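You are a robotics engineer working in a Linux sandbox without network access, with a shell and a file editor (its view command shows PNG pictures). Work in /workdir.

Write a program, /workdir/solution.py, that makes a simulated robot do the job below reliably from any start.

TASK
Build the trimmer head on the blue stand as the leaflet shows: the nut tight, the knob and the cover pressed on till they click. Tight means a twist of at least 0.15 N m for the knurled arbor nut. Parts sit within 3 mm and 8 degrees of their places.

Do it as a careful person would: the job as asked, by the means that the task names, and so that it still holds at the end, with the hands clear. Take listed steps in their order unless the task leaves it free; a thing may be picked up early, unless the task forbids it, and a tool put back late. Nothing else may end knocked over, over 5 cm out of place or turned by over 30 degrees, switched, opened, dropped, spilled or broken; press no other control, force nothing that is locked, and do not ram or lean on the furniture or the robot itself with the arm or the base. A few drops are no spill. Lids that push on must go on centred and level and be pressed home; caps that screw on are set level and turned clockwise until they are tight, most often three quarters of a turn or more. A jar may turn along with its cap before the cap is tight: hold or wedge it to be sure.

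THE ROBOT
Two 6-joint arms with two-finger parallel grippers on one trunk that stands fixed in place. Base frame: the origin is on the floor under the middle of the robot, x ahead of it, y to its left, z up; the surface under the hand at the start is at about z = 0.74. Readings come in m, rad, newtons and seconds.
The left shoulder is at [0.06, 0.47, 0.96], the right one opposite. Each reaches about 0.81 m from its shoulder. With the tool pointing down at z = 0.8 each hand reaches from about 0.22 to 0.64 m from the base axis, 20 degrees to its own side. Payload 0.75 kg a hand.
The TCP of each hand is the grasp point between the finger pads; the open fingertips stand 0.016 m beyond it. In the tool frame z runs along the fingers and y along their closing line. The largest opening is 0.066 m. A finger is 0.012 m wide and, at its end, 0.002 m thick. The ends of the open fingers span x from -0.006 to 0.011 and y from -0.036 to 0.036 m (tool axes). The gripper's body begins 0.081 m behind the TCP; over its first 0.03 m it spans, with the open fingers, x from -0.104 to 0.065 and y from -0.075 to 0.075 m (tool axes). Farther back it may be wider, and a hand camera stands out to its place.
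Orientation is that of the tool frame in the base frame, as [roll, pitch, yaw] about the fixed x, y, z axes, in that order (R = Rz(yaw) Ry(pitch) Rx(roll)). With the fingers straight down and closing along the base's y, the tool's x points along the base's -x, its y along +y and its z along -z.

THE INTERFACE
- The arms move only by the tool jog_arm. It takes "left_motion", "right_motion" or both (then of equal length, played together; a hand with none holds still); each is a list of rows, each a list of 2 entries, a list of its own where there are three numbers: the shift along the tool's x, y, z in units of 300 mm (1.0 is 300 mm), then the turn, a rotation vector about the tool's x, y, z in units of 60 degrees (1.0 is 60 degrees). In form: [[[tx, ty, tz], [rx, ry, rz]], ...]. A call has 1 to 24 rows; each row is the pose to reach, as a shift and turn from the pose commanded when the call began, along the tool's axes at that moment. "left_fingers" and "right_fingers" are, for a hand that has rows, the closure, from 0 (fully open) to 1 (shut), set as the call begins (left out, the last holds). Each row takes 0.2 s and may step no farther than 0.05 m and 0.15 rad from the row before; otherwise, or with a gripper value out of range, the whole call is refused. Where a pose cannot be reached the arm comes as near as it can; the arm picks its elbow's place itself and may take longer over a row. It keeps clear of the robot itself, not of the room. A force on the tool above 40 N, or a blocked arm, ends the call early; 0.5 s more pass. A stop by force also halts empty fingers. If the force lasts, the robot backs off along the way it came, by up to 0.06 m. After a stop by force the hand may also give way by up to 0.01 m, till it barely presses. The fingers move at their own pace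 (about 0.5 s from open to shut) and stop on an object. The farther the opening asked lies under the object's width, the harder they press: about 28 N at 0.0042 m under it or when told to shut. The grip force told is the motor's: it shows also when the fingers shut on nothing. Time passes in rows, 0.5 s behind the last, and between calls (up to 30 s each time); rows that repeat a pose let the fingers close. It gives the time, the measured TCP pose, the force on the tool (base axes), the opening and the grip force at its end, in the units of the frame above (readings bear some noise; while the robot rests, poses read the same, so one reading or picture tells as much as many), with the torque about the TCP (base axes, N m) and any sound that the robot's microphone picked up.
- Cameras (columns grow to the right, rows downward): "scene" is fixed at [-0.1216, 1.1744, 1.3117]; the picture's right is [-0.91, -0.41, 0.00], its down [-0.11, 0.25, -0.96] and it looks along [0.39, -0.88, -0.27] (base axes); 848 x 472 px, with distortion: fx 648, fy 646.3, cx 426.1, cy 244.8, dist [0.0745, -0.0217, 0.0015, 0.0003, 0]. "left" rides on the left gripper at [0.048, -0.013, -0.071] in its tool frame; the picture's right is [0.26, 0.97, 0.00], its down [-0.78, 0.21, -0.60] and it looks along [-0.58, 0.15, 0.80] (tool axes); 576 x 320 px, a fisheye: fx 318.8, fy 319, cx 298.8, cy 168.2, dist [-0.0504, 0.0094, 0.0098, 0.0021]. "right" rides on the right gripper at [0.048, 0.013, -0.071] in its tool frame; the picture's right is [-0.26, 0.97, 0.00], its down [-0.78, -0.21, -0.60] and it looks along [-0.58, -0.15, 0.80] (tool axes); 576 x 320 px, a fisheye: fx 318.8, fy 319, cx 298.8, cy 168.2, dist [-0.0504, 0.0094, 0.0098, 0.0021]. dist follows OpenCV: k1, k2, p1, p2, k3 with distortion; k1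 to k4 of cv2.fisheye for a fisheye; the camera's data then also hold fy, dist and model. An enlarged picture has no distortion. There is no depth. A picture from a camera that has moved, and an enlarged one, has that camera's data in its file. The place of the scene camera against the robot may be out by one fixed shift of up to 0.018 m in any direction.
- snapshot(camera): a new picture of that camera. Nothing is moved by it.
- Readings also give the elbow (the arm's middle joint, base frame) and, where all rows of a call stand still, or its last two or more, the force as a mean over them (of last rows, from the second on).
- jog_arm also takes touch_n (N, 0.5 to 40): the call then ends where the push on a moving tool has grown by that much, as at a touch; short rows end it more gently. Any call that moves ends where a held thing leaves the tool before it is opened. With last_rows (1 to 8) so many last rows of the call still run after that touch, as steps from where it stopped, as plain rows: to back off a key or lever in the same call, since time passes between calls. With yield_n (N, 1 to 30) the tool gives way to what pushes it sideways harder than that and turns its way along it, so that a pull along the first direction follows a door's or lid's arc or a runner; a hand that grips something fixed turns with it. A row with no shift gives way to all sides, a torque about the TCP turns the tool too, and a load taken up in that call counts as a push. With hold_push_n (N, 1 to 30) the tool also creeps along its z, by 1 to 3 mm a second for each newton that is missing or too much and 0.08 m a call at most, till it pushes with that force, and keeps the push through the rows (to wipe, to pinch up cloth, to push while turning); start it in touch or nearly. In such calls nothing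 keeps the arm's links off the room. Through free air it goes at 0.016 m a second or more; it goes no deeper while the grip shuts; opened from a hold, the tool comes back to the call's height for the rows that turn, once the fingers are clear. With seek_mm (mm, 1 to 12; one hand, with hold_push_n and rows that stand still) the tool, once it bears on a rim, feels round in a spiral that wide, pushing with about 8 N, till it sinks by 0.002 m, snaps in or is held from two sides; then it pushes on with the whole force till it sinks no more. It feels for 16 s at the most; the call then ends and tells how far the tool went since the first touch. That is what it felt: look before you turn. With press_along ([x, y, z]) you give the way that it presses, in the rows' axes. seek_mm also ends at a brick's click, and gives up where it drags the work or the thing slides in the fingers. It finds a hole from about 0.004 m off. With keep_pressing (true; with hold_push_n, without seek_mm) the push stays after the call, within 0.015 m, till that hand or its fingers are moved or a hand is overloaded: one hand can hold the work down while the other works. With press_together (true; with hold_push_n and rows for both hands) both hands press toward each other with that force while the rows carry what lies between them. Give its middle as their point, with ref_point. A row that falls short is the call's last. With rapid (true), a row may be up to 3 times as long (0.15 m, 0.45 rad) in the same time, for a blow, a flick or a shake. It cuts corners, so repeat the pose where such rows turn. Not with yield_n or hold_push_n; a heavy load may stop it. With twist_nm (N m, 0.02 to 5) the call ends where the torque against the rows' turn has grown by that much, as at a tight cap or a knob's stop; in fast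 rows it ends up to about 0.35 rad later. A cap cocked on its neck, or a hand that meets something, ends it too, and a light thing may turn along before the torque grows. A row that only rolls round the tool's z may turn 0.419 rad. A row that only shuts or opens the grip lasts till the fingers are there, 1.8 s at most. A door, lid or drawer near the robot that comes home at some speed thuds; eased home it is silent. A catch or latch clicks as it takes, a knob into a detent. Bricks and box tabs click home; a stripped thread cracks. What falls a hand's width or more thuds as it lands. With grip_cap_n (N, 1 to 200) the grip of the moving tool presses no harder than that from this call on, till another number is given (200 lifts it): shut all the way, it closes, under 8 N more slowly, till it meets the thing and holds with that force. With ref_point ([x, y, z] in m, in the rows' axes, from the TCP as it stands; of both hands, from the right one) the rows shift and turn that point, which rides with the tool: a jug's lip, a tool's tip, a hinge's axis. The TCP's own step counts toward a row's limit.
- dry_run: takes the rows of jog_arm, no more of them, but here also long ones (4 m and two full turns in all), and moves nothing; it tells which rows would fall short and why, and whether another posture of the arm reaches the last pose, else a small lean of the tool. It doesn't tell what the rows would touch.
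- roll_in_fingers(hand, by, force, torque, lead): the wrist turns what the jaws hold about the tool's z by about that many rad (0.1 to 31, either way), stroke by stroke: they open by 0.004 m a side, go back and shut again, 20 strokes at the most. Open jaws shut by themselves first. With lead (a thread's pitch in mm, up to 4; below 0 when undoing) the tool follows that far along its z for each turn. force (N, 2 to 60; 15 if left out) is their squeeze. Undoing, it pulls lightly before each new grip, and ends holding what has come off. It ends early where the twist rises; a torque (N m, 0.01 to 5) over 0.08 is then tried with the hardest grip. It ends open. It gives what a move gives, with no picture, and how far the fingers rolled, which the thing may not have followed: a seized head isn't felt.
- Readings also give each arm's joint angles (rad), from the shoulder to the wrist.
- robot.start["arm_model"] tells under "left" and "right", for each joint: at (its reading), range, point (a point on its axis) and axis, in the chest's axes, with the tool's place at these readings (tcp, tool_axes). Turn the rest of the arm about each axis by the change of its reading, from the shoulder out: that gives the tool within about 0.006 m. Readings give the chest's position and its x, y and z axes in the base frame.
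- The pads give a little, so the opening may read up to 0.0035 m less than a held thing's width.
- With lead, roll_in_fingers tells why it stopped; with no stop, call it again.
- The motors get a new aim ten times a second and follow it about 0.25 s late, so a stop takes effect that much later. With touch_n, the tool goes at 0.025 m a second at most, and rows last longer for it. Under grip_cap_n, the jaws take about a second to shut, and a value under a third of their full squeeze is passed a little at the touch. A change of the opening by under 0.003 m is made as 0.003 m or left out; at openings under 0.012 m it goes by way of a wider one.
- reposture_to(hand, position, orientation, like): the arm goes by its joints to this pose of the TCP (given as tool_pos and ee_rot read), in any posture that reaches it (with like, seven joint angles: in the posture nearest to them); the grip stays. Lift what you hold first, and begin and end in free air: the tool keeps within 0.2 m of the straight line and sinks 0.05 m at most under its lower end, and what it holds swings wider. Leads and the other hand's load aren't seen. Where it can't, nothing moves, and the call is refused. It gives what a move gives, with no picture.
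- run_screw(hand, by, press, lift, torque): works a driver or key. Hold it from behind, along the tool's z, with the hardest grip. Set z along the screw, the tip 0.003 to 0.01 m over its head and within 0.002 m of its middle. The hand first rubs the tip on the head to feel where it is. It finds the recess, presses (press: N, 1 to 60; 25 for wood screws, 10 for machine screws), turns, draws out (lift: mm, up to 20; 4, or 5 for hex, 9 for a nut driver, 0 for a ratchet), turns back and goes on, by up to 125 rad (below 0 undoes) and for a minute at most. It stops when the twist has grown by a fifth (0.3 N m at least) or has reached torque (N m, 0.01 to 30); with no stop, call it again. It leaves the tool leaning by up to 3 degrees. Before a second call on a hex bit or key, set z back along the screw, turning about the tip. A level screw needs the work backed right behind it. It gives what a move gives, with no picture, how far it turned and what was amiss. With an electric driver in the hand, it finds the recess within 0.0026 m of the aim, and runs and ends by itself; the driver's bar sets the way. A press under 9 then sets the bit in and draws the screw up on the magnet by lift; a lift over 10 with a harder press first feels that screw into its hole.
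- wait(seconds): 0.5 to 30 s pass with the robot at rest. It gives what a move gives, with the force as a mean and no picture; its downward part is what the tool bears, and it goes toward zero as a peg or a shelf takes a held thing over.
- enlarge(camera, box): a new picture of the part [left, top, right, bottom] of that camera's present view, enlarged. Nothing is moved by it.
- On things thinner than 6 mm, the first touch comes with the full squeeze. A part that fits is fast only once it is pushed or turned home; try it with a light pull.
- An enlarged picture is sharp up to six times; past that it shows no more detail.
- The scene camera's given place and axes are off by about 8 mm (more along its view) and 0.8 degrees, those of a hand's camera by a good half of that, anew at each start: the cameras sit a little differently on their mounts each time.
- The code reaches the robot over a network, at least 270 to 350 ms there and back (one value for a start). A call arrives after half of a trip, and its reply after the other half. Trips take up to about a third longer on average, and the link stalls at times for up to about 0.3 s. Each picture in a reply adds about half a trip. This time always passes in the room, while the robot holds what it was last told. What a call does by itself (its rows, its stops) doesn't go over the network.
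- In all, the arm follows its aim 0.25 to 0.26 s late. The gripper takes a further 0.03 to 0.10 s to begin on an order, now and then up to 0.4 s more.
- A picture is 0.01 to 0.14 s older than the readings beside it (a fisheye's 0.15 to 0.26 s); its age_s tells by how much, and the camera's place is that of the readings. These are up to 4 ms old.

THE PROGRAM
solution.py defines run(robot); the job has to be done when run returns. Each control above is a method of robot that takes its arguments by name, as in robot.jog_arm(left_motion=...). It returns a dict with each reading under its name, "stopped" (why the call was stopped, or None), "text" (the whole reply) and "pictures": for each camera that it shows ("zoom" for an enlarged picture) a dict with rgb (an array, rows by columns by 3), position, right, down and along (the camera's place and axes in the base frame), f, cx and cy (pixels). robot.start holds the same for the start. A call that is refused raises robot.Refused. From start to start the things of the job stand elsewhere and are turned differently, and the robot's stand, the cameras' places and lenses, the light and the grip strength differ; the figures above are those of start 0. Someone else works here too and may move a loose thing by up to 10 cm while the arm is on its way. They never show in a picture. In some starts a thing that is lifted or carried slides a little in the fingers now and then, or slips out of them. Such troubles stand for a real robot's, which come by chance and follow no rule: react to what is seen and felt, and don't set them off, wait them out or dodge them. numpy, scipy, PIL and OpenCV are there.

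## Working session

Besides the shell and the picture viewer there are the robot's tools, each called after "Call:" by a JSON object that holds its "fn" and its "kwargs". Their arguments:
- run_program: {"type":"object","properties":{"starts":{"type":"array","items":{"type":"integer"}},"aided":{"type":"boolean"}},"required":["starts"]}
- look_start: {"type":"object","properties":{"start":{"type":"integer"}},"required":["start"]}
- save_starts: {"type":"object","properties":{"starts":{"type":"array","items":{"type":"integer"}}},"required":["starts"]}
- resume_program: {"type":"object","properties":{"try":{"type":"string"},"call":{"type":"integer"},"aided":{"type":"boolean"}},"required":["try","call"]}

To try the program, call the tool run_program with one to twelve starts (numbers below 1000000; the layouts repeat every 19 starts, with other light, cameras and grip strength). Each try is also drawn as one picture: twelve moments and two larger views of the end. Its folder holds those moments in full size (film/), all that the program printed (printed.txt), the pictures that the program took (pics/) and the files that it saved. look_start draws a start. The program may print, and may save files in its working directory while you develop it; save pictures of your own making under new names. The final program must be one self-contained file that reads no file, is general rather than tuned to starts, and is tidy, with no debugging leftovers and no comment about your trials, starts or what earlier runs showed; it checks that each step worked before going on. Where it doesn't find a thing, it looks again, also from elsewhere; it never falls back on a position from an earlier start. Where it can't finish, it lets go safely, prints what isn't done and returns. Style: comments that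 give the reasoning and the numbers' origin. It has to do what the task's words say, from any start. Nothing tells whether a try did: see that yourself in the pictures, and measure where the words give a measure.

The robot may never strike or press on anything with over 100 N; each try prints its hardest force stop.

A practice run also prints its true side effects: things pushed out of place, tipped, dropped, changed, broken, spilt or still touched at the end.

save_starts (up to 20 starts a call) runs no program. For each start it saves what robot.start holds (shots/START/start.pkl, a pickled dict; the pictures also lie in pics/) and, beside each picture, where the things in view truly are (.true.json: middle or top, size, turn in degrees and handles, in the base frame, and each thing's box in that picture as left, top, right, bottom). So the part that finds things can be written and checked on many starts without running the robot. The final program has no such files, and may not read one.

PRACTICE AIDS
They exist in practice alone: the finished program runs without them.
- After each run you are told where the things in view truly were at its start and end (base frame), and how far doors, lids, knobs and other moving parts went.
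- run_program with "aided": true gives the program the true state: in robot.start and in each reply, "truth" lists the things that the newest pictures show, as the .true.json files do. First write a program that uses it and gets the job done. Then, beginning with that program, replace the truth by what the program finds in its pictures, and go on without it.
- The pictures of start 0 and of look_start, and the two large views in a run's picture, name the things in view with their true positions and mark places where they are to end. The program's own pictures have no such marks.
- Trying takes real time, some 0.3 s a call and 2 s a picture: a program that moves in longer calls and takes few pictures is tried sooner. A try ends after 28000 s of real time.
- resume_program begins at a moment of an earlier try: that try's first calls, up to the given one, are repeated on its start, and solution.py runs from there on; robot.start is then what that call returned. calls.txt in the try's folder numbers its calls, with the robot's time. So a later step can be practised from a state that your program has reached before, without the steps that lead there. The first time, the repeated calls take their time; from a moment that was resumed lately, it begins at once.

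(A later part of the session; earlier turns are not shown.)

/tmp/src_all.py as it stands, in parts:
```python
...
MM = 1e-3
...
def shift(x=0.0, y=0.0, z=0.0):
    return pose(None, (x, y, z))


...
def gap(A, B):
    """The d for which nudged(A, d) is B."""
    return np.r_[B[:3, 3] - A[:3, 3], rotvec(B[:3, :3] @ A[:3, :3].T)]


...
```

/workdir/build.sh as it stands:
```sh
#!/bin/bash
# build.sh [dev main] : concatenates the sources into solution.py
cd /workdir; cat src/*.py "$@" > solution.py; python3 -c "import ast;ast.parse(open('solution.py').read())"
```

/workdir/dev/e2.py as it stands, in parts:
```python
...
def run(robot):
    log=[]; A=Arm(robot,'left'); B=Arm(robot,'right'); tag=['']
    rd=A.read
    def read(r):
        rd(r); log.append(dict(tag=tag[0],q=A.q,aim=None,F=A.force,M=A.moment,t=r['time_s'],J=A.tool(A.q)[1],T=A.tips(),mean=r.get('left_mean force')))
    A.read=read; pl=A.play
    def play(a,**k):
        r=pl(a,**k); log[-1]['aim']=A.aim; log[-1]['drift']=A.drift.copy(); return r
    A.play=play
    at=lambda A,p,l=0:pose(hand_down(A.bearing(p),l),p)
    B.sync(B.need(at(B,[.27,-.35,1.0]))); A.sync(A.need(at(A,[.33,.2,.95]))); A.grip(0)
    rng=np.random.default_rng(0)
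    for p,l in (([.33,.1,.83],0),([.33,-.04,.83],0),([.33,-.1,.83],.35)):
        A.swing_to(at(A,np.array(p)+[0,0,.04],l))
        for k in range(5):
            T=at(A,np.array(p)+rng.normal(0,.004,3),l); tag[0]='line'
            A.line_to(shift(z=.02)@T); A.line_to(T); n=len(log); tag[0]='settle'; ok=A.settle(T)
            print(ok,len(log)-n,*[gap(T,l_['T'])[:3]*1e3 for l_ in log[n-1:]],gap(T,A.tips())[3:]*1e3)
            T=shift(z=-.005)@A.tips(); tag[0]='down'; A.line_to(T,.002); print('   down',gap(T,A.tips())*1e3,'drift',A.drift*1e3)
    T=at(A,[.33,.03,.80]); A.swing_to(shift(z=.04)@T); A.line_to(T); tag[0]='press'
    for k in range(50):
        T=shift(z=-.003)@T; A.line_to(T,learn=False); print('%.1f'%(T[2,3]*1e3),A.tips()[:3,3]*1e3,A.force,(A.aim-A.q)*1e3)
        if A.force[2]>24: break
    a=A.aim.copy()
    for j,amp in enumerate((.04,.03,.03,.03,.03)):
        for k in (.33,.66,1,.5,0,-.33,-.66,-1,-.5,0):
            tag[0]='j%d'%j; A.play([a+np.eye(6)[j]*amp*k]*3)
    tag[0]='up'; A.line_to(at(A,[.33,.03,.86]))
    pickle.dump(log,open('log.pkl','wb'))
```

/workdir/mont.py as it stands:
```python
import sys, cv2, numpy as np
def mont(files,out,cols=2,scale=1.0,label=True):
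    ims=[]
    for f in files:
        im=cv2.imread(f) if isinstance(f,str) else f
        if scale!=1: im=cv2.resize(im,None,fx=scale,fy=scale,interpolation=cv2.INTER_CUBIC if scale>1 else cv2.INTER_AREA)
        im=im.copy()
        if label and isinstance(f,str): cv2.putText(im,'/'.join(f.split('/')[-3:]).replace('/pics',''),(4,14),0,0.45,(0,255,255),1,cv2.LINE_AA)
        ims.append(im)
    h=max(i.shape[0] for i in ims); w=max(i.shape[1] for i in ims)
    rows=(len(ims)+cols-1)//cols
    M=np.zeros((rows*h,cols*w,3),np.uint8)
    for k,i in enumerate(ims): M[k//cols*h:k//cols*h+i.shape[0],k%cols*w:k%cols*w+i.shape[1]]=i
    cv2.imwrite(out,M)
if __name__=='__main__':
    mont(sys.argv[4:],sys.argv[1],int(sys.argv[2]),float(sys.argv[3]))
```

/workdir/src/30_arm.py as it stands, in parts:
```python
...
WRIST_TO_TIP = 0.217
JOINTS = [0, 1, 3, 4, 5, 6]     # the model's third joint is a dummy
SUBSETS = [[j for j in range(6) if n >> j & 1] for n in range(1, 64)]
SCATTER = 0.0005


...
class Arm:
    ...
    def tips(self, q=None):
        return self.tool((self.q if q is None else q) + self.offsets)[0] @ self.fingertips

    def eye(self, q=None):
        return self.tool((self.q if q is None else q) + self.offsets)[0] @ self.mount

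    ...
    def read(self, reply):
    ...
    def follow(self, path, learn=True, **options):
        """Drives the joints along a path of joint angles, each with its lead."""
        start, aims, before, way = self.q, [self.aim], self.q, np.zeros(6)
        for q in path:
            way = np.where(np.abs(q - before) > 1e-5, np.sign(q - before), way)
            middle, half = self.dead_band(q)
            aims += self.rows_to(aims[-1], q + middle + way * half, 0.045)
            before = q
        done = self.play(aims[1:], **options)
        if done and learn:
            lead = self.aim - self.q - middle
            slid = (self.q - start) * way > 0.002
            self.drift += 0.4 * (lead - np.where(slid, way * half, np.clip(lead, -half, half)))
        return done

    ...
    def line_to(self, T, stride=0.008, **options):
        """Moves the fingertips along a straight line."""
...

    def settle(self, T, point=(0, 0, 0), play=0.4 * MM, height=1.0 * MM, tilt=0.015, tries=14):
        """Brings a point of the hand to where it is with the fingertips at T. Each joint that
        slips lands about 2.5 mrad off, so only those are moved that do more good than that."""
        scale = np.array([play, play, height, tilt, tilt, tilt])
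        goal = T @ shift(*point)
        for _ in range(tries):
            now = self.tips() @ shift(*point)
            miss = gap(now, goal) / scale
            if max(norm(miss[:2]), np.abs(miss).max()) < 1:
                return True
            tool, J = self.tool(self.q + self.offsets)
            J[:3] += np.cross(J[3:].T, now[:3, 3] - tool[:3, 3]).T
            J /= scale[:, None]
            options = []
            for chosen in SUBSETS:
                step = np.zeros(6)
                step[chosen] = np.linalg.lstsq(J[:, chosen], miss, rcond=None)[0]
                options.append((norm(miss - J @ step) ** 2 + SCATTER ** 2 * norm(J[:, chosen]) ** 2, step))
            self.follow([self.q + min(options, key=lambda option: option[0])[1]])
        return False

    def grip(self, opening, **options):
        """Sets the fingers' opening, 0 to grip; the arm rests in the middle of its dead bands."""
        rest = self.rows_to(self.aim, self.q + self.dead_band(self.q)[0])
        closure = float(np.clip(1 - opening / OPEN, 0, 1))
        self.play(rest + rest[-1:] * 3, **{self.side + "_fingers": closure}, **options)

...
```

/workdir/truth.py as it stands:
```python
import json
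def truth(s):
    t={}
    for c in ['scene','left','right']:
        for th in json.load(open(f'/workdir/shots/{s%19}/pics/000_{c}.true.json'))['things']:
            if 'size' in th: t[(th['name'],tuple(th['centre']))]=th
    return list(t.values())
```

Call:
{"fn": "run_program", "kwargs": {"starts": [3,13]}}

```text
start 3: the program ran to its end; ended at 296 s after 244 calls; force stops 4, the hardest at 43 N; side effects: none; picture: runs/009_start3/film.png
truly, at the start (base frame, m): arbor stand middle [0.478, -0.036, 0.766], turned 93.0 degrees; head housing middle [0.54, 0.22, 0.77], turned 73.0 degrees; line eyelet middle [0.531, 0.118, 0.759], turned 72.0 degrees; line eyelet middle [0.391, 0.119, 0.759], turned -130.0 degrees; clamp washer middle [0.393, 0.262, 0.758], turned -86.0 degrees; bump spring middle [0.397, -0.198, 0.763], turned 42.0 degrees; wound line spool middle [0.566, -0.155, 0.774], turned -78.0 degrees; knurled arbor nut middle [0.443, 0.099, 0.757], turned -72.0 degrees; bump knob middle [0.415, -0.262, 0.76], turned 79.0 degrees; head cover middle [0.537, -0.327, 0.761], turned 121.0 degrees; housing board middle [0.455, 0.206, 0.748], turned -86.0 degrees; spool board middle [0.484, -0.253, 0.744], turned -86.0 degrees
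truly, at the end (base frame, m): arbor stand middle [0.478, -0.036, 0.766], turned 93.0 degrees; head housing middle [0.54, 0.22, 0.77], turned 73.0 degrees; line eyelet middle [0.531, 0.118, 0.759], turned 72.0 degrees; line eyelet middle [0.391, 0.119, 0.759], turned -130.0 degrees; clamp washer middle [0.393, 0.262, 0.758], turned -86.0 degrees; bump spring middle [0.397, -0.198, 0.763], turned 42.0 degrees; wound line spool middle [0.566, -0.155, 0.774], turned -78.0 degrees; knurled arbor nut middle [0.443, 0.099, 0.757], turned -72.0 degrees; bump knob middle [0.415, -0.262, 0.76], turned 79.0 degrees; head cover middle [0.537, -0.327, 0.761], turned 121.0 degrees; housing board middle [0.455, 0.206, 0.748], turned -86.0 degrees; spool board middle [0.484, -0.253, 0.744], turned -86.0 degrees; trimmer head leaflet middle [0.762, -0.069, 0.873], turned -78.0 degrees
[ 7.2 -3.4  7.1]
   down [ 1.  -2.1  4.1 -9.9 -4.8 -2. ] drift [ 0.4 -8.3 -1.3  0.5 -3.2 -3.9]
False 14 [-1.1  0.3  1.1] [-1.   0.9 -0.1] [ 0.2 -0.8  2.9] [-0.2  1.1 -2.5] [ 0.5 -3.8  5.1] [ 1.  -3.9  5.6] [ 0.9  0.2 -1.4] [-0.9  2.  -1.9] [ 0.7 -1.8  0.8] [0.8 0.4 0.1] [ 0.1 -0.8  0.2] [ 0.2 -1.   0.1] [ 0.1  1.2 -0.4] [ 0.6 -0.1 -1. ] [ 0.4  0.7 -1.4] [ 2.8 -3.4 -0.4]
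   down [-1.3 -0.6  2.  -5.2  3.9  1.9] drift [-0.8 -5.6  0.1 -0.5 -1.  -2.5]
797.0 [330.6  30.5 796.4] [ 0.1 -1.2  1.3] [-6.6 -9.1 -6.4 -1.2  0.3 -6.7]
794.0 [329.5  31.2 792.9] [-2.4  2.1  1.2] [ -5.5 -10.8  -4.9  -0.9  -6.5   1.8]
791.0 [328.   28.7 791.3] [ 2.2 -1.1  1.2] [-0.7 -6.5 -8.1 -1.1  1.4 -9.9]
788.0 [328.3  30.4 787.9] [-1.4  1.4  1.4] [-8.3 -6.7 -9.  -0.9 -2.4 -6. ]
785.0 [329.1  31.1 783.8] [-1.6  1.8  0.8] [ -6.2 -10.6  -5.6  -6.9  -5.9   6. ]
782.0 [329.   31.  782.4] [-0.4  2.1  2.7] [ 5.5 -6.8 -7.1 -6.9 -6.3  4.8]
779.0 [329.1  30.4 778.7] [-2.6  2.8  1.9] [ 5.  -6.7 -9.8 -6.9  0.4 -0.7]
776.0 [331.4  30.6 776.5] [-4.9  7.4  1.3] [ -2.9  -8.3 -17.8  -6.9  -3.1   8.4]
773.0 [332.2  30.7 773.3] [0.5 0.9 1.4] [10.4 -7.5 -6.  -6.9  1.3  5.7]
770.0 [331.   31.  770.9] [-0.8  0.9  2.3] [ 8.9 -7.  -4.7 -6.9 -5.5  4.2]
767.0 [330.8  30.3 768.7] [ 1.2 -0.3  1.9] [  7.8  -2.2 -11.2  -6.9   3.2  -1.9]
764.0 [330.7  29.7 766.3] [-2.   4.8  2.1] [  6.6  -1.3 -24.7  -5.6   3.8   8.3]
761.0 [329.4  29.5 762.7] [-3.5  5.3  2.6] [  4.1  -2.3 -25.1  -5.6   3.1   5.8]
758.0 [330.8  30.1 760.5] [-2.7  4.6  2.9] [ -5.   -1.5 -23.6  -5.6   0.8   5.7]
755.0 [330.4  28.6 757.4] [-2.5  3.9  2.6] [  4.4  -2.1 -22.8  -4.4   4.7   0.5]
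752.0 [329.8  28.7 752.3] [-3.6  5.6  1.9] [ -7.9  -6.1 -22.8   0.4   6.7 -11.2]
749.0 [331.8  29.8 750.4] [-4.1  5.   2. ] [ -3.5  -4.4 -22.1  -5.6   4.2  -8.8]
746.0 [330.9  30.5 746.6] [ 0.9 -0.6  0.3] [  7.2  -4.7 -10.6  -4.4   4.1  -1.7]
743.0 [329.8  29.3 742.8] [-3.4  6.8  2.7] [  3.8 -10.1 -16.7   2.7  -2.4   4.3]
740.0 [331.1  28.8 740.8] [ 0.1 -0.6  2. ] [-5.2 -8.3 -2.5 -1.   0.6 -0.8]
737.0 [331.1  28.9 740.7] [-1.3  2.9  6.9] [ 5.9 -2.6 -2.7 -4.4 -4.9  9. ]
734.0 [331.1  28.9 740.7] [-3.   4.3  9.6] [  5.9   3.3  -3.    1.6 -10.6   9. ]
731.0 [331.2  28.8 740.6] [-3.7  6.5 15.7] [  5.4   9.5  -4.1   2.7 -14.6   5.9]
728.0 [331.2  28.8 740.5] [-4.8  8.2 20.3] [ -6.4  15.1  -4.2   2.8 -20.1   1.1]
725.0 [331.2  28.7 740.5] [-5.4 11.  22.1] [  5.5  20.9  -4.3   2.8 -25.9 -11. ]
722.0 [331.2  28.7 740.4] [-7.8 11.5 25.1] [ -0.5  25.6  -2.4   2.8 -34.4 -10. ]

start 13: the program ran to its end; ended at 314 s after 240 calls; force stops 1, the hardest at 40 N; side effects: none; picture: runs/009_start13/film.png
truly, at the start (base frame, m): arbor stand middle [0.468, 0.041, 0.766], turned -99.0 degrees; head housing middle [0.528, 0.201, 0.768], turned 45.0 degrees; line eyelet middle [0.45, 0.39, 0.75], turned -93.0 degrees; line eyelet middle [0.362, 0.194, 0.759], turned 174.0 degrees; clamp washer middle [0.374, 0.32, 0.758], turned -93.0 degrees; bump spring middle [0.425, -0.134, 0.763], turned 89.0 degrees; wound line spool middle [0.509, -0.1, 0.774], turned 9.0 degrees; knurled arbor nut middle [0.43, 0.213, 0.757], turned 152.0 degrees; bump knob middle [0.329, -0.229, 0.758], turned 42.0 degrees; head cover middle [0.485, -0.231, 0.761], turned -174.0 degrees; housing board middle [0.429, 0.257, 0.748], turned -93.0 degrees; spool board middle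 [0.426, -0.189, 0.744], turned -91.0 degrees; trimmer head leaflet middle [0.728, 0.038, 0.873], turned -97.0 degrees; grey work shorts middle [0.711, 0.558, 0.78], its own corners (two of the hem, then the upper outer ends) [[0.671, 0.504, 0.747], [0.772, 0.465, 0.746], [0.773, 0.654, 0.747], [0.647, 0.586, 0.746]], the middle of its top edge [0.627, 0.648, 0.746], 20% lying open
truly, at the end (base frame, m): arbor stand middle [0.468, 0.041, 0.766], turned -99.0 degrees; head housing middle [0.528, 0.201, 0.768], turned 45.0 degrees; line eyelet middle [0.45, 0.39, 0.75], turned -93.0 degrees; line eyelet middle [0.362, 0.194, 0.759], turned 174.0 degrees; clamp washer middle [0.374, 0.32, 0.758], turned -93.0 degrees; bump spring middle [0.425, -0.134, 0.763], turned 89.0 degrees; wound line spool middle [0.509, -0.1, 0.774], turned 9.0 degrees; knurled arbor nut middle [0.43, 0.213, 0.757], turned 152.0 degrees; bump knob middle [0.329, -0.229, 0.758], turned 42.0 degrees; head cover middle [0.485, -0.231, 0.761], turned -174.0 degrees; spool board middle [0.426, -0.189, 0.744], turned -91.0 degrees; housing board middle [0.429, 0.257, 0.748], turned -93.0 degrees; trimmer head leaflet middle [0.728, 0.038, 0.873], turned -97.0 degrees
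 -1.6] [ 0.4  0.3 -0.8] [ 0.3 -0.1 -0.6] [-2.1 -2.6  0.6]
   down [ 0.1 -0.2  0.2 -2.7 -1.3 -0. ] drift [ 1.1 -2.5 -8.1  1.7  1.5 -0.7]
True 0 [-0.2  0.3  0.3] [-1.2 -2.2 -3.6]
   down [ 0.1 -0.2  0.5 -0.   0.   0. ] drift [  1.6   0.2 -12.6   0.2   4.5   3.5]
True 7 [1.8 0.3 0.6] [0.9 0.9 0.1] [-0.1 -0.7  2.8] [ 0.7 -0.1 -1. ] [-0.6  1.2 -1.6] [ 0.5 -2.1  3.2] [ 0.2 -0.4  2.3] [-0.3  0.3 -0.7] [-0.5  5.6  0.2]
   down [-0.9 -0.2 -0.9 -1.2  4.7  1.3] drift [  1.6   2.3 -12.4   0.6   5.5   2. ]
797.0 [329.8  29.2 797. ] [ 0.4 -0.7  2.2] [-5.3 -6.2 -5.8 -1.1 -1.1  7.1]
794.0 [330.2  29.5 793.2] [-0.2 -0.4  2. ] [-4.1 -7.3 -6.6  4.   0.9  5.7]
791.0 [330.9  29.9 790.7] [-0.2 -0.1  1.5] [-3.3 -5.9 -7.4  0.2  1.3 -1.4]
788.0 [329.7  29.2 787.8] [ 0.9 -0.7  1.4] [ 8.3 -4.8 -9.1  0.4  2.9  5.7]
785.0 [329.7  29.3 784.6] [ 1.  -1.6  2. ] [ 8.3 -6.5 -6.6 -5.6  0.1 -1.3]
782.0 [330.   29.3 781.2] [ 0.5 -1.   2.3] [ 7.8 -7.5 -6.1 -3.4  0.6  9.3]
779.0 [329.6  30.9 777.2] [-1.7  1.   1.9] [-3.6 -9.1 -6.7 -2.  -4.2  9.2]
776.0 [330.4  29.6 775.6] [ 0.9 -1.4  2.4] [ 8.4 -6.7 -6.1 -2.1 -0.1  9.2]
773.0 [330.7  29.4 772.3] [0.9 0.  2.5] [ 8.6 -8.3 -4.1 -2.1 -0.6  9.5]
770.0 [330.9  29.2 770.3] [-0.1  0.4  2.1] [ 8.8 -7.5 -2.  -2.1 -3.5  9.6]
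767.0 [330.2  29.5 767. ] [ 0.6 -1.4  1.1] [ 7.9 -4.7 -8.7 -2.1  2.3  8.8]
764.0 [330.3  29.9 763. ] [ 0.  -0.4  2.1] [-4.3 -8.1 -5.7  0.2 -1.3  7.5]
761.0 [329.7  29.6 759.2] [-1.  -0.4  1.4] [-3.4 -9.6 -5.8  0.3  0.4  4.2]
758.0 [329.4  30.6 755.9] [-1.1  2.6  0.7] [  9.  -10.4  -5.3  -5.7  -4.3  -2.3]
755.0 [330.1  29.  755.7] [ 3.2 -5.3 -2.3] [  5.6 -31.4  -6.5   2.6  -0.1   3.1]
752.0 [329.1  27.8 752.3] [-0.2 -0.2  1.5] [-6.3 -4.7 -7.4  0.2  4.1 -3.5]
749.0 [330.1  29.1 748.2] [ 0.5 -0.1  1.3] [ -3.3  -5.6 -10.   -5.8   6.5  10.5]
746.0 [330.5  29.  744.9] [-3.1  6.3  1.5] [  6.4  -9.9 -16.4   2.6  -0.8   1.8]
743.0 [329.7  29.1 742.8] [ 0.  -2.3  1.8] [ -4.   -4.4 -10.    0.2   4.3  -1.1]
740.0 [330.4  29.7 739.9] [-3.7  6.1  1.5] [  7.7  -4.7 -23.1   0.3   2.7   4.3]
737.0 [329.7  28.4 737.5] [-1.3  0.9  3. ] [-4.7 -3.7 -8.8  0.1  4.4 -1.8]
734.0 [329.8  28.4 737.5] [-1.5  0.1  6. ] [-4.5  2.1 -8.7 -5.9 -1.4 10.4]
731.0 [329.9  28.4 737.5] [-3.6  5.8 12.2] [-4.3  7.9 -8.8 -5.9 -7.2 10.5]
728.0 [330.   28.3 737.4] [-8.6 13.1 14.9] [ -4.3  12.  -19.8  -5.8 -16.3   9.6]
725.0 [330.   28.3 737.4] [-5.1  5.2 18.2] [ -4.3  18.7  -7.7  -5.8 -20.1   7.6]
722.0 [330.1  28.3 737.4] [-6.8 11.4 24.2] [ -4.1  24.7  -8.1  -5.8 -25.7   8.8]
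```

```bash
cd /workdir && head -30 runs/009_start3/printed.txt | cut -c1-250;  head -30 runs/009_start13/printed.txt | cut -c1-250; cat > t10.py <<'E'
from dv import *
np.set_printoptions(precision=1,suppress=True,linewidth=200)
for s in (13,):
    L=pickle.load(open(f'runs/009_start{s}/log.pkl','rb'))
    for l in L:
        if l['tag'][:1]=='j' and l['tag']<'j3': print(l['tag'],(l['aim']-l['q'])*1e3,(l['J'].T@np.r_[l['F'],l['M']]),l['F'],l['T'][:3,3]*1e3)
E
python3 t10.py
```

```text
True 6 [-1.8 -0.  -0.3] [ 2.1 -0.1 -0.3] [-1.  -0.7 -0.4] [-0.3  0.4 -0.2] [ 0.5 -0.4 -0.6] [-1.2 -0.6 -0.3] [-0.1  0.2  0. ] [-1.9 -5.8 -3.3]
   down [-0.8  1.3  0.1 -0.8 -0.6  3. ] drift [ 0.2 -4.3  1.9 -1.2  2.   0. ]
True 1 [0.8 0.8 0.2] [ 0.1 -0.3  0.1] [-3.4  8.1 -0.1]
   down [-0.  -0.2  0.2 -6.5 -4.7 -3. ] drift [ 1.5 -3.  -4.3 -1.2  6.2  2.4]
True 5 [-0.5  0.6  0.9] [-0.5  0.8 -0.9] [-0.4  0.7 -0.4] [ 0.5 -0.1 -0.2] [-0.6  1.1 -0.4] [0.3 0.1 0. ] [-5.4  0.5  0.8]
   down [ 0.6 -0.8  0.2  0.8  0.6 -3. ] drift [ 1.  -3.2 -4.7  0.1 -1.7  0.8]
True 1 [ 1.3 -2.5  1.1] [-0.2 -0.1 -0.3] [-3.6 -1.8 -4. ]
   down [ 0.1 -0.2  1.  -5.7 -4.  -5. ] drift [-0.3 -2.9 -2.7 -0.9  1.1 -0.5]
True 1 [ 0.6 -1.2  0.6] [ 0.1 -0.3  0.4] [ 2.9  2.8 -0.4]
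   down [-0.2  0.5  1.7 -0.8 -0.6  2. ] drift [ 0.9 -2.6 -0.3 -1.9 -1.3  3.9]
True 5 [-0.6  0.3 -1.5] [ 0.5  0.7 -3. ] [ 0.3  0.6 -2.9] [-1.6  1.6 -2.9] [-0.8  1.5 -0.7] [ 0.1 -0.2 -0.7] [-5.2 -0.9  1.6]
   down [ 1.  -1.1  3.3 -4.4 -4.6  0. ] drift [ -1.2 -13.4   3.    0.1  -1.5  -0.1]
True 3 [-3.  -1.6  1.9] [-0.8  1.7  0.2] [0.6 0.4 0.3] [0.2 0.2 0.3] [-4.4  4.   1.4]
   down [ 0.2 -0.   0.2 -1.8 -0.9 -5. ] drift [-2.9 -4.4 -5.2 -0.1  1.6  0.4]
False 14 [ 0.7 -1.6  0.8] [-1.5  1.4  2.4] [-0.2  0.9 -3.5] [ 0.7 -0.8  3.3] [-0.4  0.4 -0.7] [ 1.2  0.2 -0.6] [ 0.9  0.  -0.6] [ 0.9 -0.1 -0.6] [ 0.4 -3.6  7.1] [ 0.8 -0.2 -0. ] [-0.6  1.  -2.5] [ 0.1 -0.3  6.3] [-1.2  2.1 -8.9] [-1.3  1.6 -1.1] [-0
   down [-0.  -0.5  1.  -1.8  1.3  3. ] drift [-1.9 -6.   1.6 -0.3 -3.2  3.1]
False 14 [-1.6 -0.4 -0.9] [-0.4 -0.5 -1.3] [0.1 1.1 0.2] [ 0.7 -1.2  0.4] [-1.   1.7 -1.2] [ 0.7 -2.1  4.7] [ 0.  -0.5 -0.5] [ 0.2  2.  -0.7] [-0.4 -1.3  0.4] [-0.2  1.8 -3.3] [-0.7  0.2 -2.9] [-0.2  1.3 -0.9] [-0.2 -2.1  2.2] [ 0.4  0.6 -1.2] [ 0.  
   down [ 1.  -0.8 -1.3  0.1 -2.2  0. ] drift [ -1.9 -11.    5.6  -2.7  -4.1   0.9]
False 14 [0.1 0.8 0.3] [ 0.2 -0.2 -1.1] [-0.2  0.6 -2.9] [-0.5  0.7  0.2] [ 0.6 -0.8  1.1] [-0.7 -0.3 -0.6] [0.4 0.3 1.6] [-1.2  0.9  0.2] [ 0.6 -0.2 -0.1] [-0.9  1.6 -1.3] [0.4 0.5 0. ] [ 0.6 -1.   4.6] [ 1.5 -2.5  3.1] [-0.4  1.5  0.6] [-1.   1.1 -
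   down [ 0.3 -0.1 -0.3 -2.7 -1.4 -0. ] drift [-1.  -4.4 -2.1 -2.7 -4.5  1.2]
True 4 [ 1.3  0.  -0.1] [ 0.3  0.9 -0.7] [-0.9  0.1 -0.5] [-0.3  0.5 -0.5] [-0.1  0.4 -0.4] [ 1.7  3.5 -3.6]
   down [-0.8 -0.1 -0.1 -3.4  2.6 -0.4] drift [-0.4 -6.3 -0.2 -2.2 -3.6  3.5]
True 6 [-1.9 -1.2  2.2] [ 1.  -0.6  0.1] [-0.6  1.6 -0.8] [-1.1  1.2 -0.8] [-0.3 -0.4  1.2] [ 0.2 -0.8 -0.5] [ 0.3 -0.1  0.2] [ -0.2 -11.1   0.9]
   down [ 1.3 -0.9  3.  -5.6 -6.8  4.4] drift [-1.7 -5.2 -1.6  1.2 -3.1  0.4]
True 12 [ 2.5 -0.1  0.4] [-1.   0.3 -0.3] [ 0.8  1.2 -0.3] [-0.4 -1.2  0.2] [ 1.1 -0.3  0.1] [-1.2  1.1 -0.6] [-0.1 -0.6  1.8] [ 0.7  0.8 -2. ] [ 0.1 -2.   1. ] [ 0.8 -3.2  3.2] [ 0.8 -2.3  1.8] [1.4 1.  1.7] [-0.1 -0.1 -0.3] [-3.4 -2.2  2.2]
   down [ 0.2  0.5  1.4 -1.4 -1.7 -1.7] drift [ 0.8 -9.2  7.7 -0.5 -7.2  0.6]
False 14 [ 0.  -1.5  0.5] [ 0.   1.1 -0.7] [-0.  -0.5 -0.2] [-0.  -0.2  1.3] [-0.2  2.1 -3.3] [-0.6 -0.5 -0.1] [ 0.6  0.9 -1.4] [0.2 0.7 0.5] [-1.1  0.9 -3.9] [-1.8  3.8 -4.8] [-0.4  0.8 -1.6] [-0.7  1.3 -1.4] [-0.9 -1.1  1.6] [ 0.1 -1.2  1.4] [0.2 1
   down [ 1.  -2.1  4.1 -9.9 -4.8 -2. ] drift [ 0.4 -8.3 -1.3  0.5 -3.2 -3.9]
False 14 [-1.1  0.3  1.1] [-1.   0.9 -0.1] [ 0.2 -0.8  2.9] [-0.2  1.1 -2.5] [ 0.5 -3.8  5.1] [ 1.  -3.9  5.6] [ 0.9  0.2 -1.4] [-0.9  2.  -1.9] [ 0.7 -1.8  0.8] [0.8 0.4 0.1] [ 0.1 -0.8  0.2] [ 0.2 -1.   0.1] [ 0.1  1.2 -0.4] [ 0.6 -0.1 -1. ] [ 0.4 
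   down [-1.3 -0.6  2.  -5.2  3.9  1.9] drift [-0.8 -5.6  0.1 -0.5 -1.  -2.5]
True 2 [-1.2 -1.  -0.6] [-1.   0.1 -1. ] [-0.2 -0.2  0.1] [ 2.1 -2.9 -0.2]
   down [ 0.5 -0.   0.1 -1.6 -1.2  5. ] drift [-0.8 -4.   2.6 -1.3 -2.2 -1. ]
False 14 [-0.   0.6 -0. ] [-0.1  0.6 -0.5] [ 0.1  0.4 -0.3] [-0.5 -1.5 -0.2] [ 0.2  0.9 -0. ] [ 0.4 -0.4 -0.1] [ 0.4  1.  -0. ] [ 0.8 -0.6 -0.2] [-0.5  0.1 -0.1] [ 0.9  0.1 -0.2] [ 0.1 -0.6 -0.1] [-0.1  0.9  0.1] [-0.   1.   0.1] [ 0.4 -1.  -0.2] [ 0
   down [ 0.6 -0.5  1.   1.2 -1.6  0. ] drift [-0.8 -2.6 -1.7  3.4  1.4 -5.5]
True 8 [0.5 0.5 1.8] [ 0.9 -0.8  0.6] [-0.6  0.2 -0.5] [ 0.5 -1.1 -0.2] [ 0.5 -0.4 -0.9] [ 0.2  0.4 -0.3] [-0.   0.6 -0.2] [-0.  -0.6 -0.1] [-0.3 -0.1 -0.1] [-1.6  7.1 -0.1]
   down [-0.8 -0.4  0.4  2.   4.   2. ] drift [-0.2 -4.3  1.4 -0.   0.3 -1. ]
True 0 [-0.1  0.2 -0.5] [ 0.9 -1.3  0.1]
   down [-0.4  0.6  0.2  1.6  1.2 -0. ] drift [-0.6 -4.2  1.5  2.3 -0.8 -2.9]
True 5 [-0.7  0.5  0.2] [0.5 0.3 0.2] [-0.2 -0.4  0.1] [-0.4  1.  -0. ] [ 0.1 -0.4  0.1] [ 0.2 -0.3  0.1] [-5.4 -4.5 -1.3]
   down [-0.5  0.7 -1.2  3.3  2.3  2. ] drift [-0.5 -2.8 -2.8  1.3  3.  -1.9]
True 6 [-0.5  0.6 -1.3] [-1.   1.4 -2.8] [1.2 0.6 2.6] [ 0.4  0.2 -2.4] [ 0.  -1.3  4.1] [-0.   1.2 -3.2] [0.2 0.  0.1] [-2.  -0.4  2.7]
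   down [-0.1  0.3 -1.  -1.8 -0.9 -0. ] drift [ 0.  -2.  -8.2  2.8  5.7 -5.4]
True 6 [ 1.  -1.3 -0.2] [-0.2 -0.4  0. ] [-0.4  0.7  0. ] [-0.4  0.7  0.2] [ 0.4 -0.8  2.5] [ 0.3 -1.1 -0.3] [ 0.2 -0.3 -0.5] [-3.5  2.2  1.5]
   down [-0.7  1.4 -2.8  2.7 -0.8 -2. ] drift [ 0.2 -6.  -3.9  2.1  3.3 -1.6]
False 14 [-1.3 -0.5  1.3] [ 0.3 -0.4  1.1] [-0.1  1.7 -2.6] [-0.8  1.1 -2. ] [-0.3  3.1 -3.4] [0.1 0.5 0.5] [ 0.2 -1.3  1.3] [0.1 0.3 1.4] [-0.3  0.4  1.2] [-0.6 -1.4  0.8] [-1.   0.1 -1.2] [ 1.4 -1.3  1.8] [0.4 0.2 0.6] [-1.5  1.1 -4.5] [1.  0.1 1.8
   down [ 0.6 -0.8  0.5 -4.4 -2.4  6. ] drift [ 0.  -3.  -7.2  2.5  1.5 -4. ]
False 14 [ 1.1  0.9 -0.4] [-1.  -0.4 -1.9] [0.8 0.3 2.6] [ 0.2 -0.7 -1.2] [0.6 0.4 1.3] [-0.2 -1.2 -0.7] [0.  0.4 0.6] [-0.1  0.1 -2.4] [-0.9  0.9 -0.1] [-0.2  0.8  3.1] [ 0.5 -1.7 -0.1] [-1.3  2.1 -2.9] [ 0.8  1.1 -2.5] [ 0.9 -1.5  0.7] [-0.7  1.2  
   down [ 0.4 -1.2  0.2 -3.5 -1.9 -3. ] drift [ 1.2 -1.  -8.6  1.4  2.4  1. ]
False 14 [-0.6  0.7 -2.7] [ 1.8 -1.4  0.9] [ 0.6  0.9 -0.7] [-1.  -1.5  0.9] [-0.5  0.5  1.1] [-0.3  0.4  1.6] [ 0.6 -0.4 -1.7] [-1.1  1.5 -2.1] [ 1.4 -1.5  2.7] [-0.4 -0.4  2.7] [ 0.5  0.1 -1.8] [-1.2  1.   0. ] [ 1.1 -0.5 -0.4] [-1.1  0.2 -0.1] [ 0
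   down [-0.   1.2 -1.   4.1  0.8 -2. ] drift [ 0.4 -1.7 -6.5  0.5  4.   1.6]
False 14 [ 0.4 -1.2 -0.4] [-0.5 -0.  -2.7] [ 1.1 -0.3  1.4] [-0.4 -0.7  1.4] [-0.7 -0.6  0.9] [ 0.4  1.1 -1.9] [-1.4  1.4 -2.3] [-0.3  0.3 -2. ] [1.  0.  0.7] [-0.3  1.5 -2.7] [-0.5  1.7 -2.3] [-1.   1.6 -2. ] [0.4 0.3 0.2] [-0.3  0.5  0.7] [ 0.1 -0.
   down [ 0.  -0.   0.6 -2.7 -1.3 -0. ] drift [  0.5  -1.3 -10.7   2.5   5.4  -3.5]
True 3 [ 1.  -0.9  1.8] [-0.9  0.2 -0.5] [ 0.3  0.5 -0.7] [ 0.2 -0.2  0.7] [ 1.1  0.1 -2.6]
   down [-0.1  0.3  1.6 -1.7 -1.   0.1] drift [ 1.6 -3.  -5.4  0.  -1.4  0.7]
True 3 [-0.5 -0.4  0.9] [-0.1  0.4 -1.6] [ 0.4  0.3 -0.8] [ 0.3 -0.1 -0.6] [-2.1 -2.6  0.6]
   down [ 0.1 -0.2  0.2 -2.7 -1.3 -0. ] drift [ 1.1 -2.5 -8.1  1.7  1.5 -0.7]
True 0 [-0.2  0.3  0.3] [-1.2 -2.2 -3.6]
   down [ 0.1 -0.2  0.5 -0.   0.   0. ] drift [  1.6   0.2 -12.6   0.2   4.5   3.5]
True 7 [1.8 0.3 0.6] [0.9 0.9 0.1] [-0.1 -0.7  2.8] [ 0.7 -0.1 -1. ] [-0.6  1.2 -1.6] [ 0.5 -2.1  3.2] [ 0.2 -0.4  2.3] [-0.3  0.3 -0.7] [-0.5  5.6  0.2]
   down [-0.9 -0.2 -0.9 -1.2  4.7  1.3] drift [  1.6   2.3 -12.4   0.6   5.5   2. ]
j0 [  7.5  24.5  -7.7  -1.1 -26.9   3.6] [-0.3 -9.8 -1.9 -0.1  2.6 -0.1] [-4.7  9.2 24.1] [330.   28.5 737.4]
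j0 [ 19.   24.9  -8.4   3.8 -25.5   3.3] [-1.2 -9.6 -1.5 -0.4  2.8  0. ] [-4.  11.1 24.1] [330.1  28.4 737.4]
j0 [ 31.8  23.   -4.6   6.2 -30.5   2.3] [-1.7 -8.8  0.6 -0.5  4.   0.1] [-7.1 17.5 24.7] [330.1  28.5 737.4]
j0 [ 11.7  22.1  -2.8   6.2 -32.4   2.2] [-0.8 -8.6  0.1 -0.3  3.5 -0. ] [-7.2 14.9 23.4] [330.1  28.4 737.4]
j0 [ -6.2  23.2  -5.    0.3 -29.3   3.4] [  0.  -10.2  -2.6   0.    2.2  -0.1] [-4.2  7.2 23.9] [330.1  28.3 737.4]
j0 [-19.4  23.2  -5.    0.3 -29.3   2.4] [ 1.2 -9.4 -1.2  0.3  2.9 -0.1] [-8.2  9.5 23.8] [330.1  28.3 737.4]
j0 [-31.5  22.9  -4.4  -3.5 -29.5   1.5] [ 2.  -9.5 -2.2  0.6  2.2 -0.1] [-7.5  5.4 22.6] [330.1  28.2 737.4]
j0 [-41.   21.5  -2.  -14.  -31.5   3.2] [ 3.  -9.4 -1.6  1.   2.7 -0. ] [-10.4   6.1  23.4] [330.3  28.1 737.3]
j0 [-20.9  21.7  -2.5 -14.1 -31.2   3.3] [  2.3 -10.1  -1.8   0.8   2.8   0. ] [-9.4  7.  25. ] [330.3  28.2 737.3]
j0 [ -3.7  22.5  -4.   -5.8 -29.5  -2.9] [ 0.5 -9.5 -2.   0.2  2.4  0.1] [-5.9  7.6 23. ] [330.3  28.2 737.3]
j1 [ -4.3  32.2  -3.7  -3.5 -29.7  -2.7] [  0.4 -11.2  -2.1   0.2   3.    0. ] [-6.9  9.8 27.5] [330.5  28.2 737.3]
j1 [ -4.3  42.1  -3.7  -3.5 -29.7  -2.7] [  0.5 -12.6  -2.2   0.3   3.4   0.1] [-8.5 11.9 31.1] [330.5  28.2 737.3]
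j1 [  2.  -17.9 -16.5   1.4   3.2   0.6] [ 0.7 -0.2 -0.3  0.3 -0.2  0. ] [-0.6 -1.6 -0.1] [327.9  26.6 737.5]
j1 [ -7.9  36.9  -2.9  -3.4 -28.1  -4.3] [  0.8 -13.7  -3.3   0.5   3.    0.1] [-7.8  9.3 32.2] [329.2  26.8 737.3]
j1 [ -8.   21.   -1.1  -3.4 -30.   -3.4] [  1.6 -11.2  -2.1   0.7   2.8   0.2] [-9.4  8.8 27.2] [329.2  26.7 737.3]
j1 [ -8.2  15.5 -10.   -3.4 -19.5  -2.6] [ 1.7 -9.6 -2.9  0.8  1.7  0.2] [-6.1  3.1 21.7] [329.   26.7 737.3]
j1 [ -8.2   5.6 -10.   -3.4 -19.5  -2.6] [ 1.2 -6.8 -0.3  0.5  2.4  0.1] [-8.1  8.7 17.9] [329.   26.7 737.3]
j1 [ -9.3  -4.7  -9.7  -1.  -19.6  -3.9] [ 1.5 -5.5 -0.3  0.6  1.9  0. ] [-7.2  6.2 14.3] [329.   26.7 737.3]
j1 [ -9.2  11.8 -12.8  -1.  -16.   -3.9] [ 1.7 -6.6 -0.6  0.6  2.2  0. ] [-7.9  6.7 17.2] [329.   26.7 737.3]
j1 [ -9.   26.8 -12.5  -1.  -16.4  -3.7] [  1.2 -10.7  -2.6   0.6   2.3   0.1] [-6.8  6.5 25.1] [329.1  26.7 737.4]
j2 [ -9.3  26.7  -2.3   0.4 -16.6  -4.8] [  1.3 -11.8  -4.    0.5   1.6   0.1] [-5.4  3.7 26. ] [329.2  26.7 737.4]
j2 [ -9.4  29.    2.9   0.5 -11.2  -4.9] [  1.3 -11.6  -3.    0.4   2.1   0. ] [-7.3  7.2 26.5] [329.1  26.8 737.4]
j2 [ -9.3  29.2  12.6   0.5 -10.9  -4.8] [  1.6 -13.8  -6.1   0.6   0.6   0. ] [-3.8  0.1 27.8] [329.1  26.9 737.4]
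j2 [ -9.4  27.7   0.7   0.4 -14.5  -4.8] [  1.2 -12.2  -4.9   0.5   1.1   0.1] [-3.9  1.7 25.8] [329.1  26.8 737.4]
j2 [ -9.4  22.4  -3.9   0.3 -26.6  -4.8] [  1.3 -10.3  -2.2   0.5   2.5   0. ] [-7.2  7.1 24.6] [329.1  26.7 737.3]
j2 [ -9.5  22.2 -13.3   0.3 -26.9  -4.9] [ 1.2 -9.1  0.7  0.4  4.1  0. ] [-12.2  15.4  25.6] [329.1  26.6 737.3]
j2 [ -9.5  22.2 -23.2   0.3 -26.9  -4.9] [ 1.3 -9.3  0.1  0.5  4.   0. ] [-10.9  13.1  25.7] [329.1  26.6 737.3]
j2 [ -9.6  20.  -28.9   0.3 -32.2  -4.9] [ 1.3 -8.   0.9  0.5  4.1  0. ] [-11.3  13.8  23.5] [329.1  26.6 737.3]
j2 [ -9.5  21.5 -17.1   0.3 -28.5  -4.9] [ 1.3 -9.6 -1.9  0.5  2.6  0.1] [-7.3  6.8 23.4] [329.1  26.7 737.3]
j2 [ -9.8  22.4  -3.9   1.5 -26.6  -5.8] [  1.3 -10.9  -3.3   0.5   1.9   0. ] [-5.8  4.5 24.7] [329.2  26.7 737.3]
```

```bash
cd /workdir && python3 - <<'E'
s=open('src/30_arm.py').read()
a=s.index('    def settle'); b=s.index('    def grip')
s=s[:a]+'''    def wrist_for(self, T, point):
        """Joint angles that put a point of the hand where T has it, the waist and elbow kept."""
        q, free = self.q.copy(), [1, 3, 4, 5]
        weight = np.array([1, 1, 1, 0.01, 0.01, 0.03])
        for _ in range(3):
            now = self.tips(q) @ shift(*point)
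            tool, J = self.tool(q + self.offsets)
            J[:3] += np.cross(J[3:].T, now[:3, 3] - tool[:3, 3]).T
            q[free] += np.linalg.lstsq(weight[:, None] * J[:, free],
                                       weight * gap(now, T @ shift(*point)), rcond=None)[0]
        return q

    def line_up(self, T, point=(0, 0, 0), play=0.35 * MM, tries=10, kick=0.014):
        """From just above T, turns the wrist till lowering the shoulder alone leads to T.

        Shoulder and elbow jump by millimetres when they break loose. The wrist's joints land
        within about 2 mrad (0.5 mm) of their goal after a run-up, which can be tried again."""
        allowed = np.array([9, 9, 9, play / WRIST_TO_TIP, play / WRIST_TO_TIP, 0.012])
        for _ in range(tries):
            step = self.wrist_for(T, point) - self.q
            step *= np.abs(step) > allowed
            if not step.any():
                return True
            run_up = np.where(np.abs(step) < kick, step - kick * np.sign(step), 0)
            self.follow([self.q + run_up] * 2 * (kick > 0) + [self.q + step] * 2)
        return False

    def nod(self, depth, **options):
        """Lowers the fingertips by the shoulder alone; all other joints stay stuck."""
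        rate = -self.tool(self.q + self.offsets)[1][2, 1]
        n = int(abs(depth) / (1.5 * MM)) + 1
        return self.follow([self.q + np.eye(6)[1] * depth / rate * k / n for k in range(1, n + 1)],
                           learn=False, **options)

'''+s[b:]
s=s.replace('''SUBSETS = [[j for j in range(6) if n >> j & 1] for n in range(1, 64)]
SCATTER = 0.0005
''','').replace("self.drift += 0.4 *","self.drift += [0.5, 0.5, 0.5, 0.2, 0.25, 0.3] *")
open('src/30_arm.py','w').write(s)
s=open('dev/e2.py').read()
a=s.index("        for k in range(5)"); b=s.index("    pickle.dump")
s=s[:a]+'''        for k in range(6):
            T=at(A,np.array(p)+rng.normal(0,.004,3),l); tag[0]='line'
            A.line_to(shift(z=.03)@T); A.line_to(shift(z=.005)@T); n=len(log); tag[0]='settle'; ok=A.line_up(T,kick=(0,.012,.02)[k%3]); q=A.q; e=[]
            for l_ in log[n-1:]: A.q=l_['q']; e.append('%.1f,%.1f'%tuple((A.wrist_for(T,(0,0,0))-A.q)[3:5]*217))
            A.q=q; tag[0]='down'; A.nod(.007); print(k%3,ok,' '.join(e),'| nod',(A.q-q)*1e3)
'''+s[b:]
open('dev/e3.py','w').write(s)
E
./build.sh dev/e3.py
```

```text
(no output)
```

Call:
{"fn": "run_program", "kwargs": {"starts": [3]}}

```text
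start 3: the program ran to its end; ended at 250 s after 162 calls; force stops 0; side effects: none; picture: runs/010_start3/film.png
truly, at the start (base frame, m): arbor stand middle [0.478, -0.036, 0.766], turned 93.0 degrees; head housing middle [0.54, 0.22, 0.77], turned 73.0 degrees; line eyelet middle [0.531, 0.118, 0.759], turned 72.0 degrees; line eyelet middle [0.391, 0.119, 0.759], turned -130.0 degrees; clamp washer middle [0.393, 0.262, 0.758], turned -86.0 degrees; bump spring middle [0.397, -0.198, 0.763], turned 42.0 degrees; wound line spool middle [0.566, -0.155, 0.774], turned -78.0 degrees; knurled arbor nut middle [0.443, 0.099, 0.757], turned -72.0 degrees; bump knob middle [0.415, -0.262, 0.76], turned 79.0 degrees; head cover middle [0.537, -0.327, 0.761], turned 121.0 degrees; housing board middle [0.455, 0.206, 0.748], turned -86.0 degrees; spool board middle [0.484, -0.253, 0.744], turned -86.0 degrees
truly, at the end (base frame, m): arbor stand middle [0.478, -0.036, 0.766], turned 93.0 degrees; head housing middle [0.54, 0.22, 0.77], turned 73.0 degrees; line eyelet middle [0.531, 0.118, 0.759], turned 72.0 degrees; line eyelet middle [0.391, 0.119, 0.759], turned -130.0 degrees; clamp washer middle [0.393, 0.262, 0.758], turned -86.0 degrees; bump spring middle [0.397, -0.198, 0.763], turned 42.0 degrees; wound line spool middle [0.566, -0.155, 0.774], turned -78.0 degrees; knurled arbor nut middle [0.443, 0.099, 0.757], turned -72.0 degrees; bump knob middle [0.415, -0.262, 0.76], turned 79.0 degrees; head cover middle [0.537, -0.327, 0.761], turned 121.0 degrees; spool board middle [0.484, -0.253, 0.744], turned -86.0 degrees; housing board middle [0.455, 0.206, 0.748], turned -86.0 degrees; trimmer head leaflet middle [0.762,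 -0.069, 0.873], turned -78.0 degrees
0 True -1.7,-3.3 -0.5,-0.0 -0.4,0.2 -0.4,0.2 -0.4,0.2 -0.4,0.2 -0.3,0.2 | nod [ 0.2 11.4  9.3  0.  -1.7  0.2]
1 True 0.1,-1.9 0.4,0.8 -0.0,-0.3 | nod [ 0.  11.4  2.8  0.   0.8  0. ]
2 True -2.3,-1.1 0.6,-0.1 0.0,-1.0 0.1,-1.0 0.1,-0.0 | nod [-0.1 14.6 -0.2 -0.1 -2.4 -0. ]
0 True 2.3,0.3 0.1,0.1 | nod [ 0.8 11.9  1.6 -0.2  0.5  1.8]
1 True -2.0,-1.2 0.0,0.9 -0.2,0.1 | nod [-0.  11.8  0.3 -0.1 -0.2 -0. ]
2 True -0.5,-0.9 -0.3,1.5 -0.5,-1.2 -0.1,-0.9 0.0,1.7 -0.2,0.2 | nod [ 0.1 17.1 -1.   0.   3.9  0.1]
0 True -1.9,-2.5 1.1,-2.0 0.7,-0.0 -0.1,-1.0 -0.2,0.2 | nod [0.2 6.3 6.1 0.  4.6 1.1]
1 True 1.1,-0.9 0.5,0.4 0.3,1.1 0.4,1.4 -0.1,1.0 -0.2,-0.3 | nod [ 0.4 11.8  1.6 -3.  -7.4  1.5]
2 True 1.8,-2.4 0.3,1.0 0.3,0.1 | nod [ 0.2  6.1  9.2 -2.  -3.3  0.4]
0 True -1.9,-1.0 0.6,-0.2 -0.2,-0.4 -0.4,0.2 0.5,-0.5 -0.4,-1.0 -0.5,-1.0 0.7,0.3 0.1,0.2 | nod [ 0.3  9.5  4.5  1.  -2.   0.2]
1 False -2.0,-1.0 0.4,0.3 -0.0,2.1 -0.4,-1.2 0.9,1.3 -1.0,0.9 -0.4,0.7 -0.4,0.2 0.1,-0.6 0.2,-1.0 0.2,-1.4 | nod [  0.2   7.5   6.5  -0.  -11.    1.3]
2 True -1.6,1.1 0.3,1.3 0.4,0.3 0.1,0.2 | nod [-0.4 15.5 -2.9 -0.1  6.4 -0.4]
0 False 5.1,-3.2 0.3,0.6 1.3,-0.7 -0.4,-0.8 0.5,-1.6 -1.1,-0.2 0.2,-1.4 0.0,0.6 -0.3,-0.9 -0.3,1.0 -0.9,-0.4 | nod [ 0.7 12.1 -1.8 -1.1  3.6  3.2]
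1 True -0.4,-0.3 0.3,-0.4 0.0,-0.5 -0.1,0.4 0.2,-0.3 | nod [ 0.8 11.4 -0.4 -2.2 -6.9  1. ]
2 False 0.2,-1.1 1.2,0.6 -0.1,-1.7 -0.1,1.2 0.1,-0.5 -0.9,-2.7 0.5,-0.5 -0.4,-1.7 0.5,0.8 -1.1,1.4 0.6,1.5 | nod [ 0.3  9.5  2.6 -0.2 -6.1  0.4]
0 True 2.5,-1.0 0.2,1.4 -0.5,-0.6 1.1,0.5 -2.0,-1.5 0.4,-0.0 0.1,-0.0 | nod [ -0.3   9.6  -1.   -1.  -10.7   0.1]
1 False -1.5,0.7 -1.0,-0.4 0.6,-1.3 -0.7,0.3 -0.3,2.0 0.2,-0.8 -0.8,0.1 -0.3,1.5 0.9,-0.2 -0.5,0.4 0.7,1.0 | nod [ 0.2 15.3 -3.1 -1.4 -3.3  1. ]
2 False 2.7,0.9 -1.1,-0.3 -0.2,1.8 -0.5,0.5 0.3,1.4 0.7,-0.4 -0.2,-0.8 0.7,-0.5 -0.3,0.4 -0.4,-0.7 -0.1,-2.7 | nod [-0.5  5.7  2.1 -2.2  0.2 -3.1]
```

```bash
cd /workdir && cat runs/010_start3/printed.txt | cut -c1-200
```

```text
0 True -1.7,-3.3 -0.5,-0.0 -0.4,0.2 -0.4,0.2 -0.4,0.2 -0.4,0.2 -0.3,0.2 | nod [ 0.2 11.4  9.3  0.  -1.7  0.2]
1 True 0.1,-1.9 0.4,0.8 -0.0,-0.3 | nod [ 0.  11.4  2.8  0.   0.8  0. ]
2 True -2.3,-1.1 0.6,-0.1 0.0,-1.0 0.1,-1.0 0.1,-0.0 | nod [-0.1 14.6 -0.2 -0.1 -2.4 -0. ]
0 True 2.3,0.3 0.1,0.1 | nod [ 0.8 11.9  1.6 -0.2  0.5  1.8]
1 True -2.0,-1.2 0.0,0.9 -0.2,0.1 | nod [-0.  11.8  0.3 -0.1 -0.2 -0. ]
2 True -0.5,-0.9 -0.3,1.5 -0.5,-1.2 -0.1,-0.9 0.0,1.7 -0.2,0.2 | nod [ 0.1 17.1 -1.   0.   3.9  0.1]
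0 True -1.9,-2.5 1.1,-2.0 0.7,-0.0 -0.1,-1.0 -0.2,0.2 | nod [0.2 6.3 6.1 0.  4.6 1.1]
1 True 1.1,-0.9 0.5,0.4 0.3,1.1 0.4,1.4 -0.1,1.0 -0.2,-0.3 | nod [ 0.4 11.8  1.6 -3.  -7.4  1.5]
2 True 1.8,-2.4 0.3,1.0 0.3,0.1 | nod [ 0.2  6.1  9.2 -2.  -3.3  0.4]
0 True -1.9,-1.0 0.6,-0.2 -0.2,-0.4 -0.4,0.2 0.5,-0.5 -0.4,-1.0 -0.5,-1.0 0.7,0.3 0.1,0.2 | nod [ 0.3  9.5  4.5  1.  -2.   0.2]
1 False -2.0,-1.0 0.4,0.3 -0.0,2.1 -0.4,-1.2 0.9,1.3 -1.0,0.9 -0.4,0.7 -0.4,0.2 0.1,-0.6 0.2,-1.0 0.2,-1.4 | nod [  0.2   7.5   6.5  -0.  -11.    1.3]
2 True -1.6,1.1 0.3,1.3 0.4,0.3 0.1,0.2 | nod [-0.4 15.5 -2.9 -0.1  6.4 -0.4]
0 False 5.1,-3.2 0.3,0.6 1.3,-0.7 -0.4,-0.8 0.5,-1.6 -1.1,-0.2 0.2,-1.4 0.0,0.6 -0.3,-0.9 -0.3,1.0 -0.9,-0.4 | nod [ 0.7 12.1 -1.8 -1.1  3.6  3.2]
1 True -0.4,-0.3 0.3,-0.4 0.0,-0.5 -0.1,0.4 0.2,-0.3 | nod [ 0.8 11.4 -0.4 -2.2 -6.9  1. ]
2 False 0.2,-1.1 1.2,0.6 -0.1,-1.7 -0.1,1.2 0.1,-0.5 -0.9,-2.7 0.5,-0.5 -0.4,-1.7 0.5,0.8 -1.1,1.4 0.6,1.5 | nod [ 0.3  9.5  2.6 -0.2 -6.1  0.4]
0 True 2.5,-1.0 0.2,1.4 -0.5,-0.6 1.1,0.5 -2.0,-1.5 0.4,-0.0 0.1,-0.0 | nod [ -0.3   9.6  -1.   -1.  -10.7   0.1]
1 False -1.5,0.7 -1.0,-0.4 0.6,-1.3 -0.7,0.3 -0.3,2.0 0.2,-0.8 -0.8,0.1 -0.3,1.5 0.9,-0.2 -0.5,0.4 0.7,1.0 | nod [ 0.2 15.3 -3.1 -1.4 -3.3  1. ]
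2 False 2.7,0.9 -1.1,-0.3 -0.2,1.8 -0.5,0.5 0.3,1.4 0.7,-0.4 -0.2,-0.8 0.7,-0.5 -0.3,0.4 -0.4,-0.7 -0.1,-2.7 | nod [-0.5  5.7  2.1 -2.2  0.2 -3.1]
```

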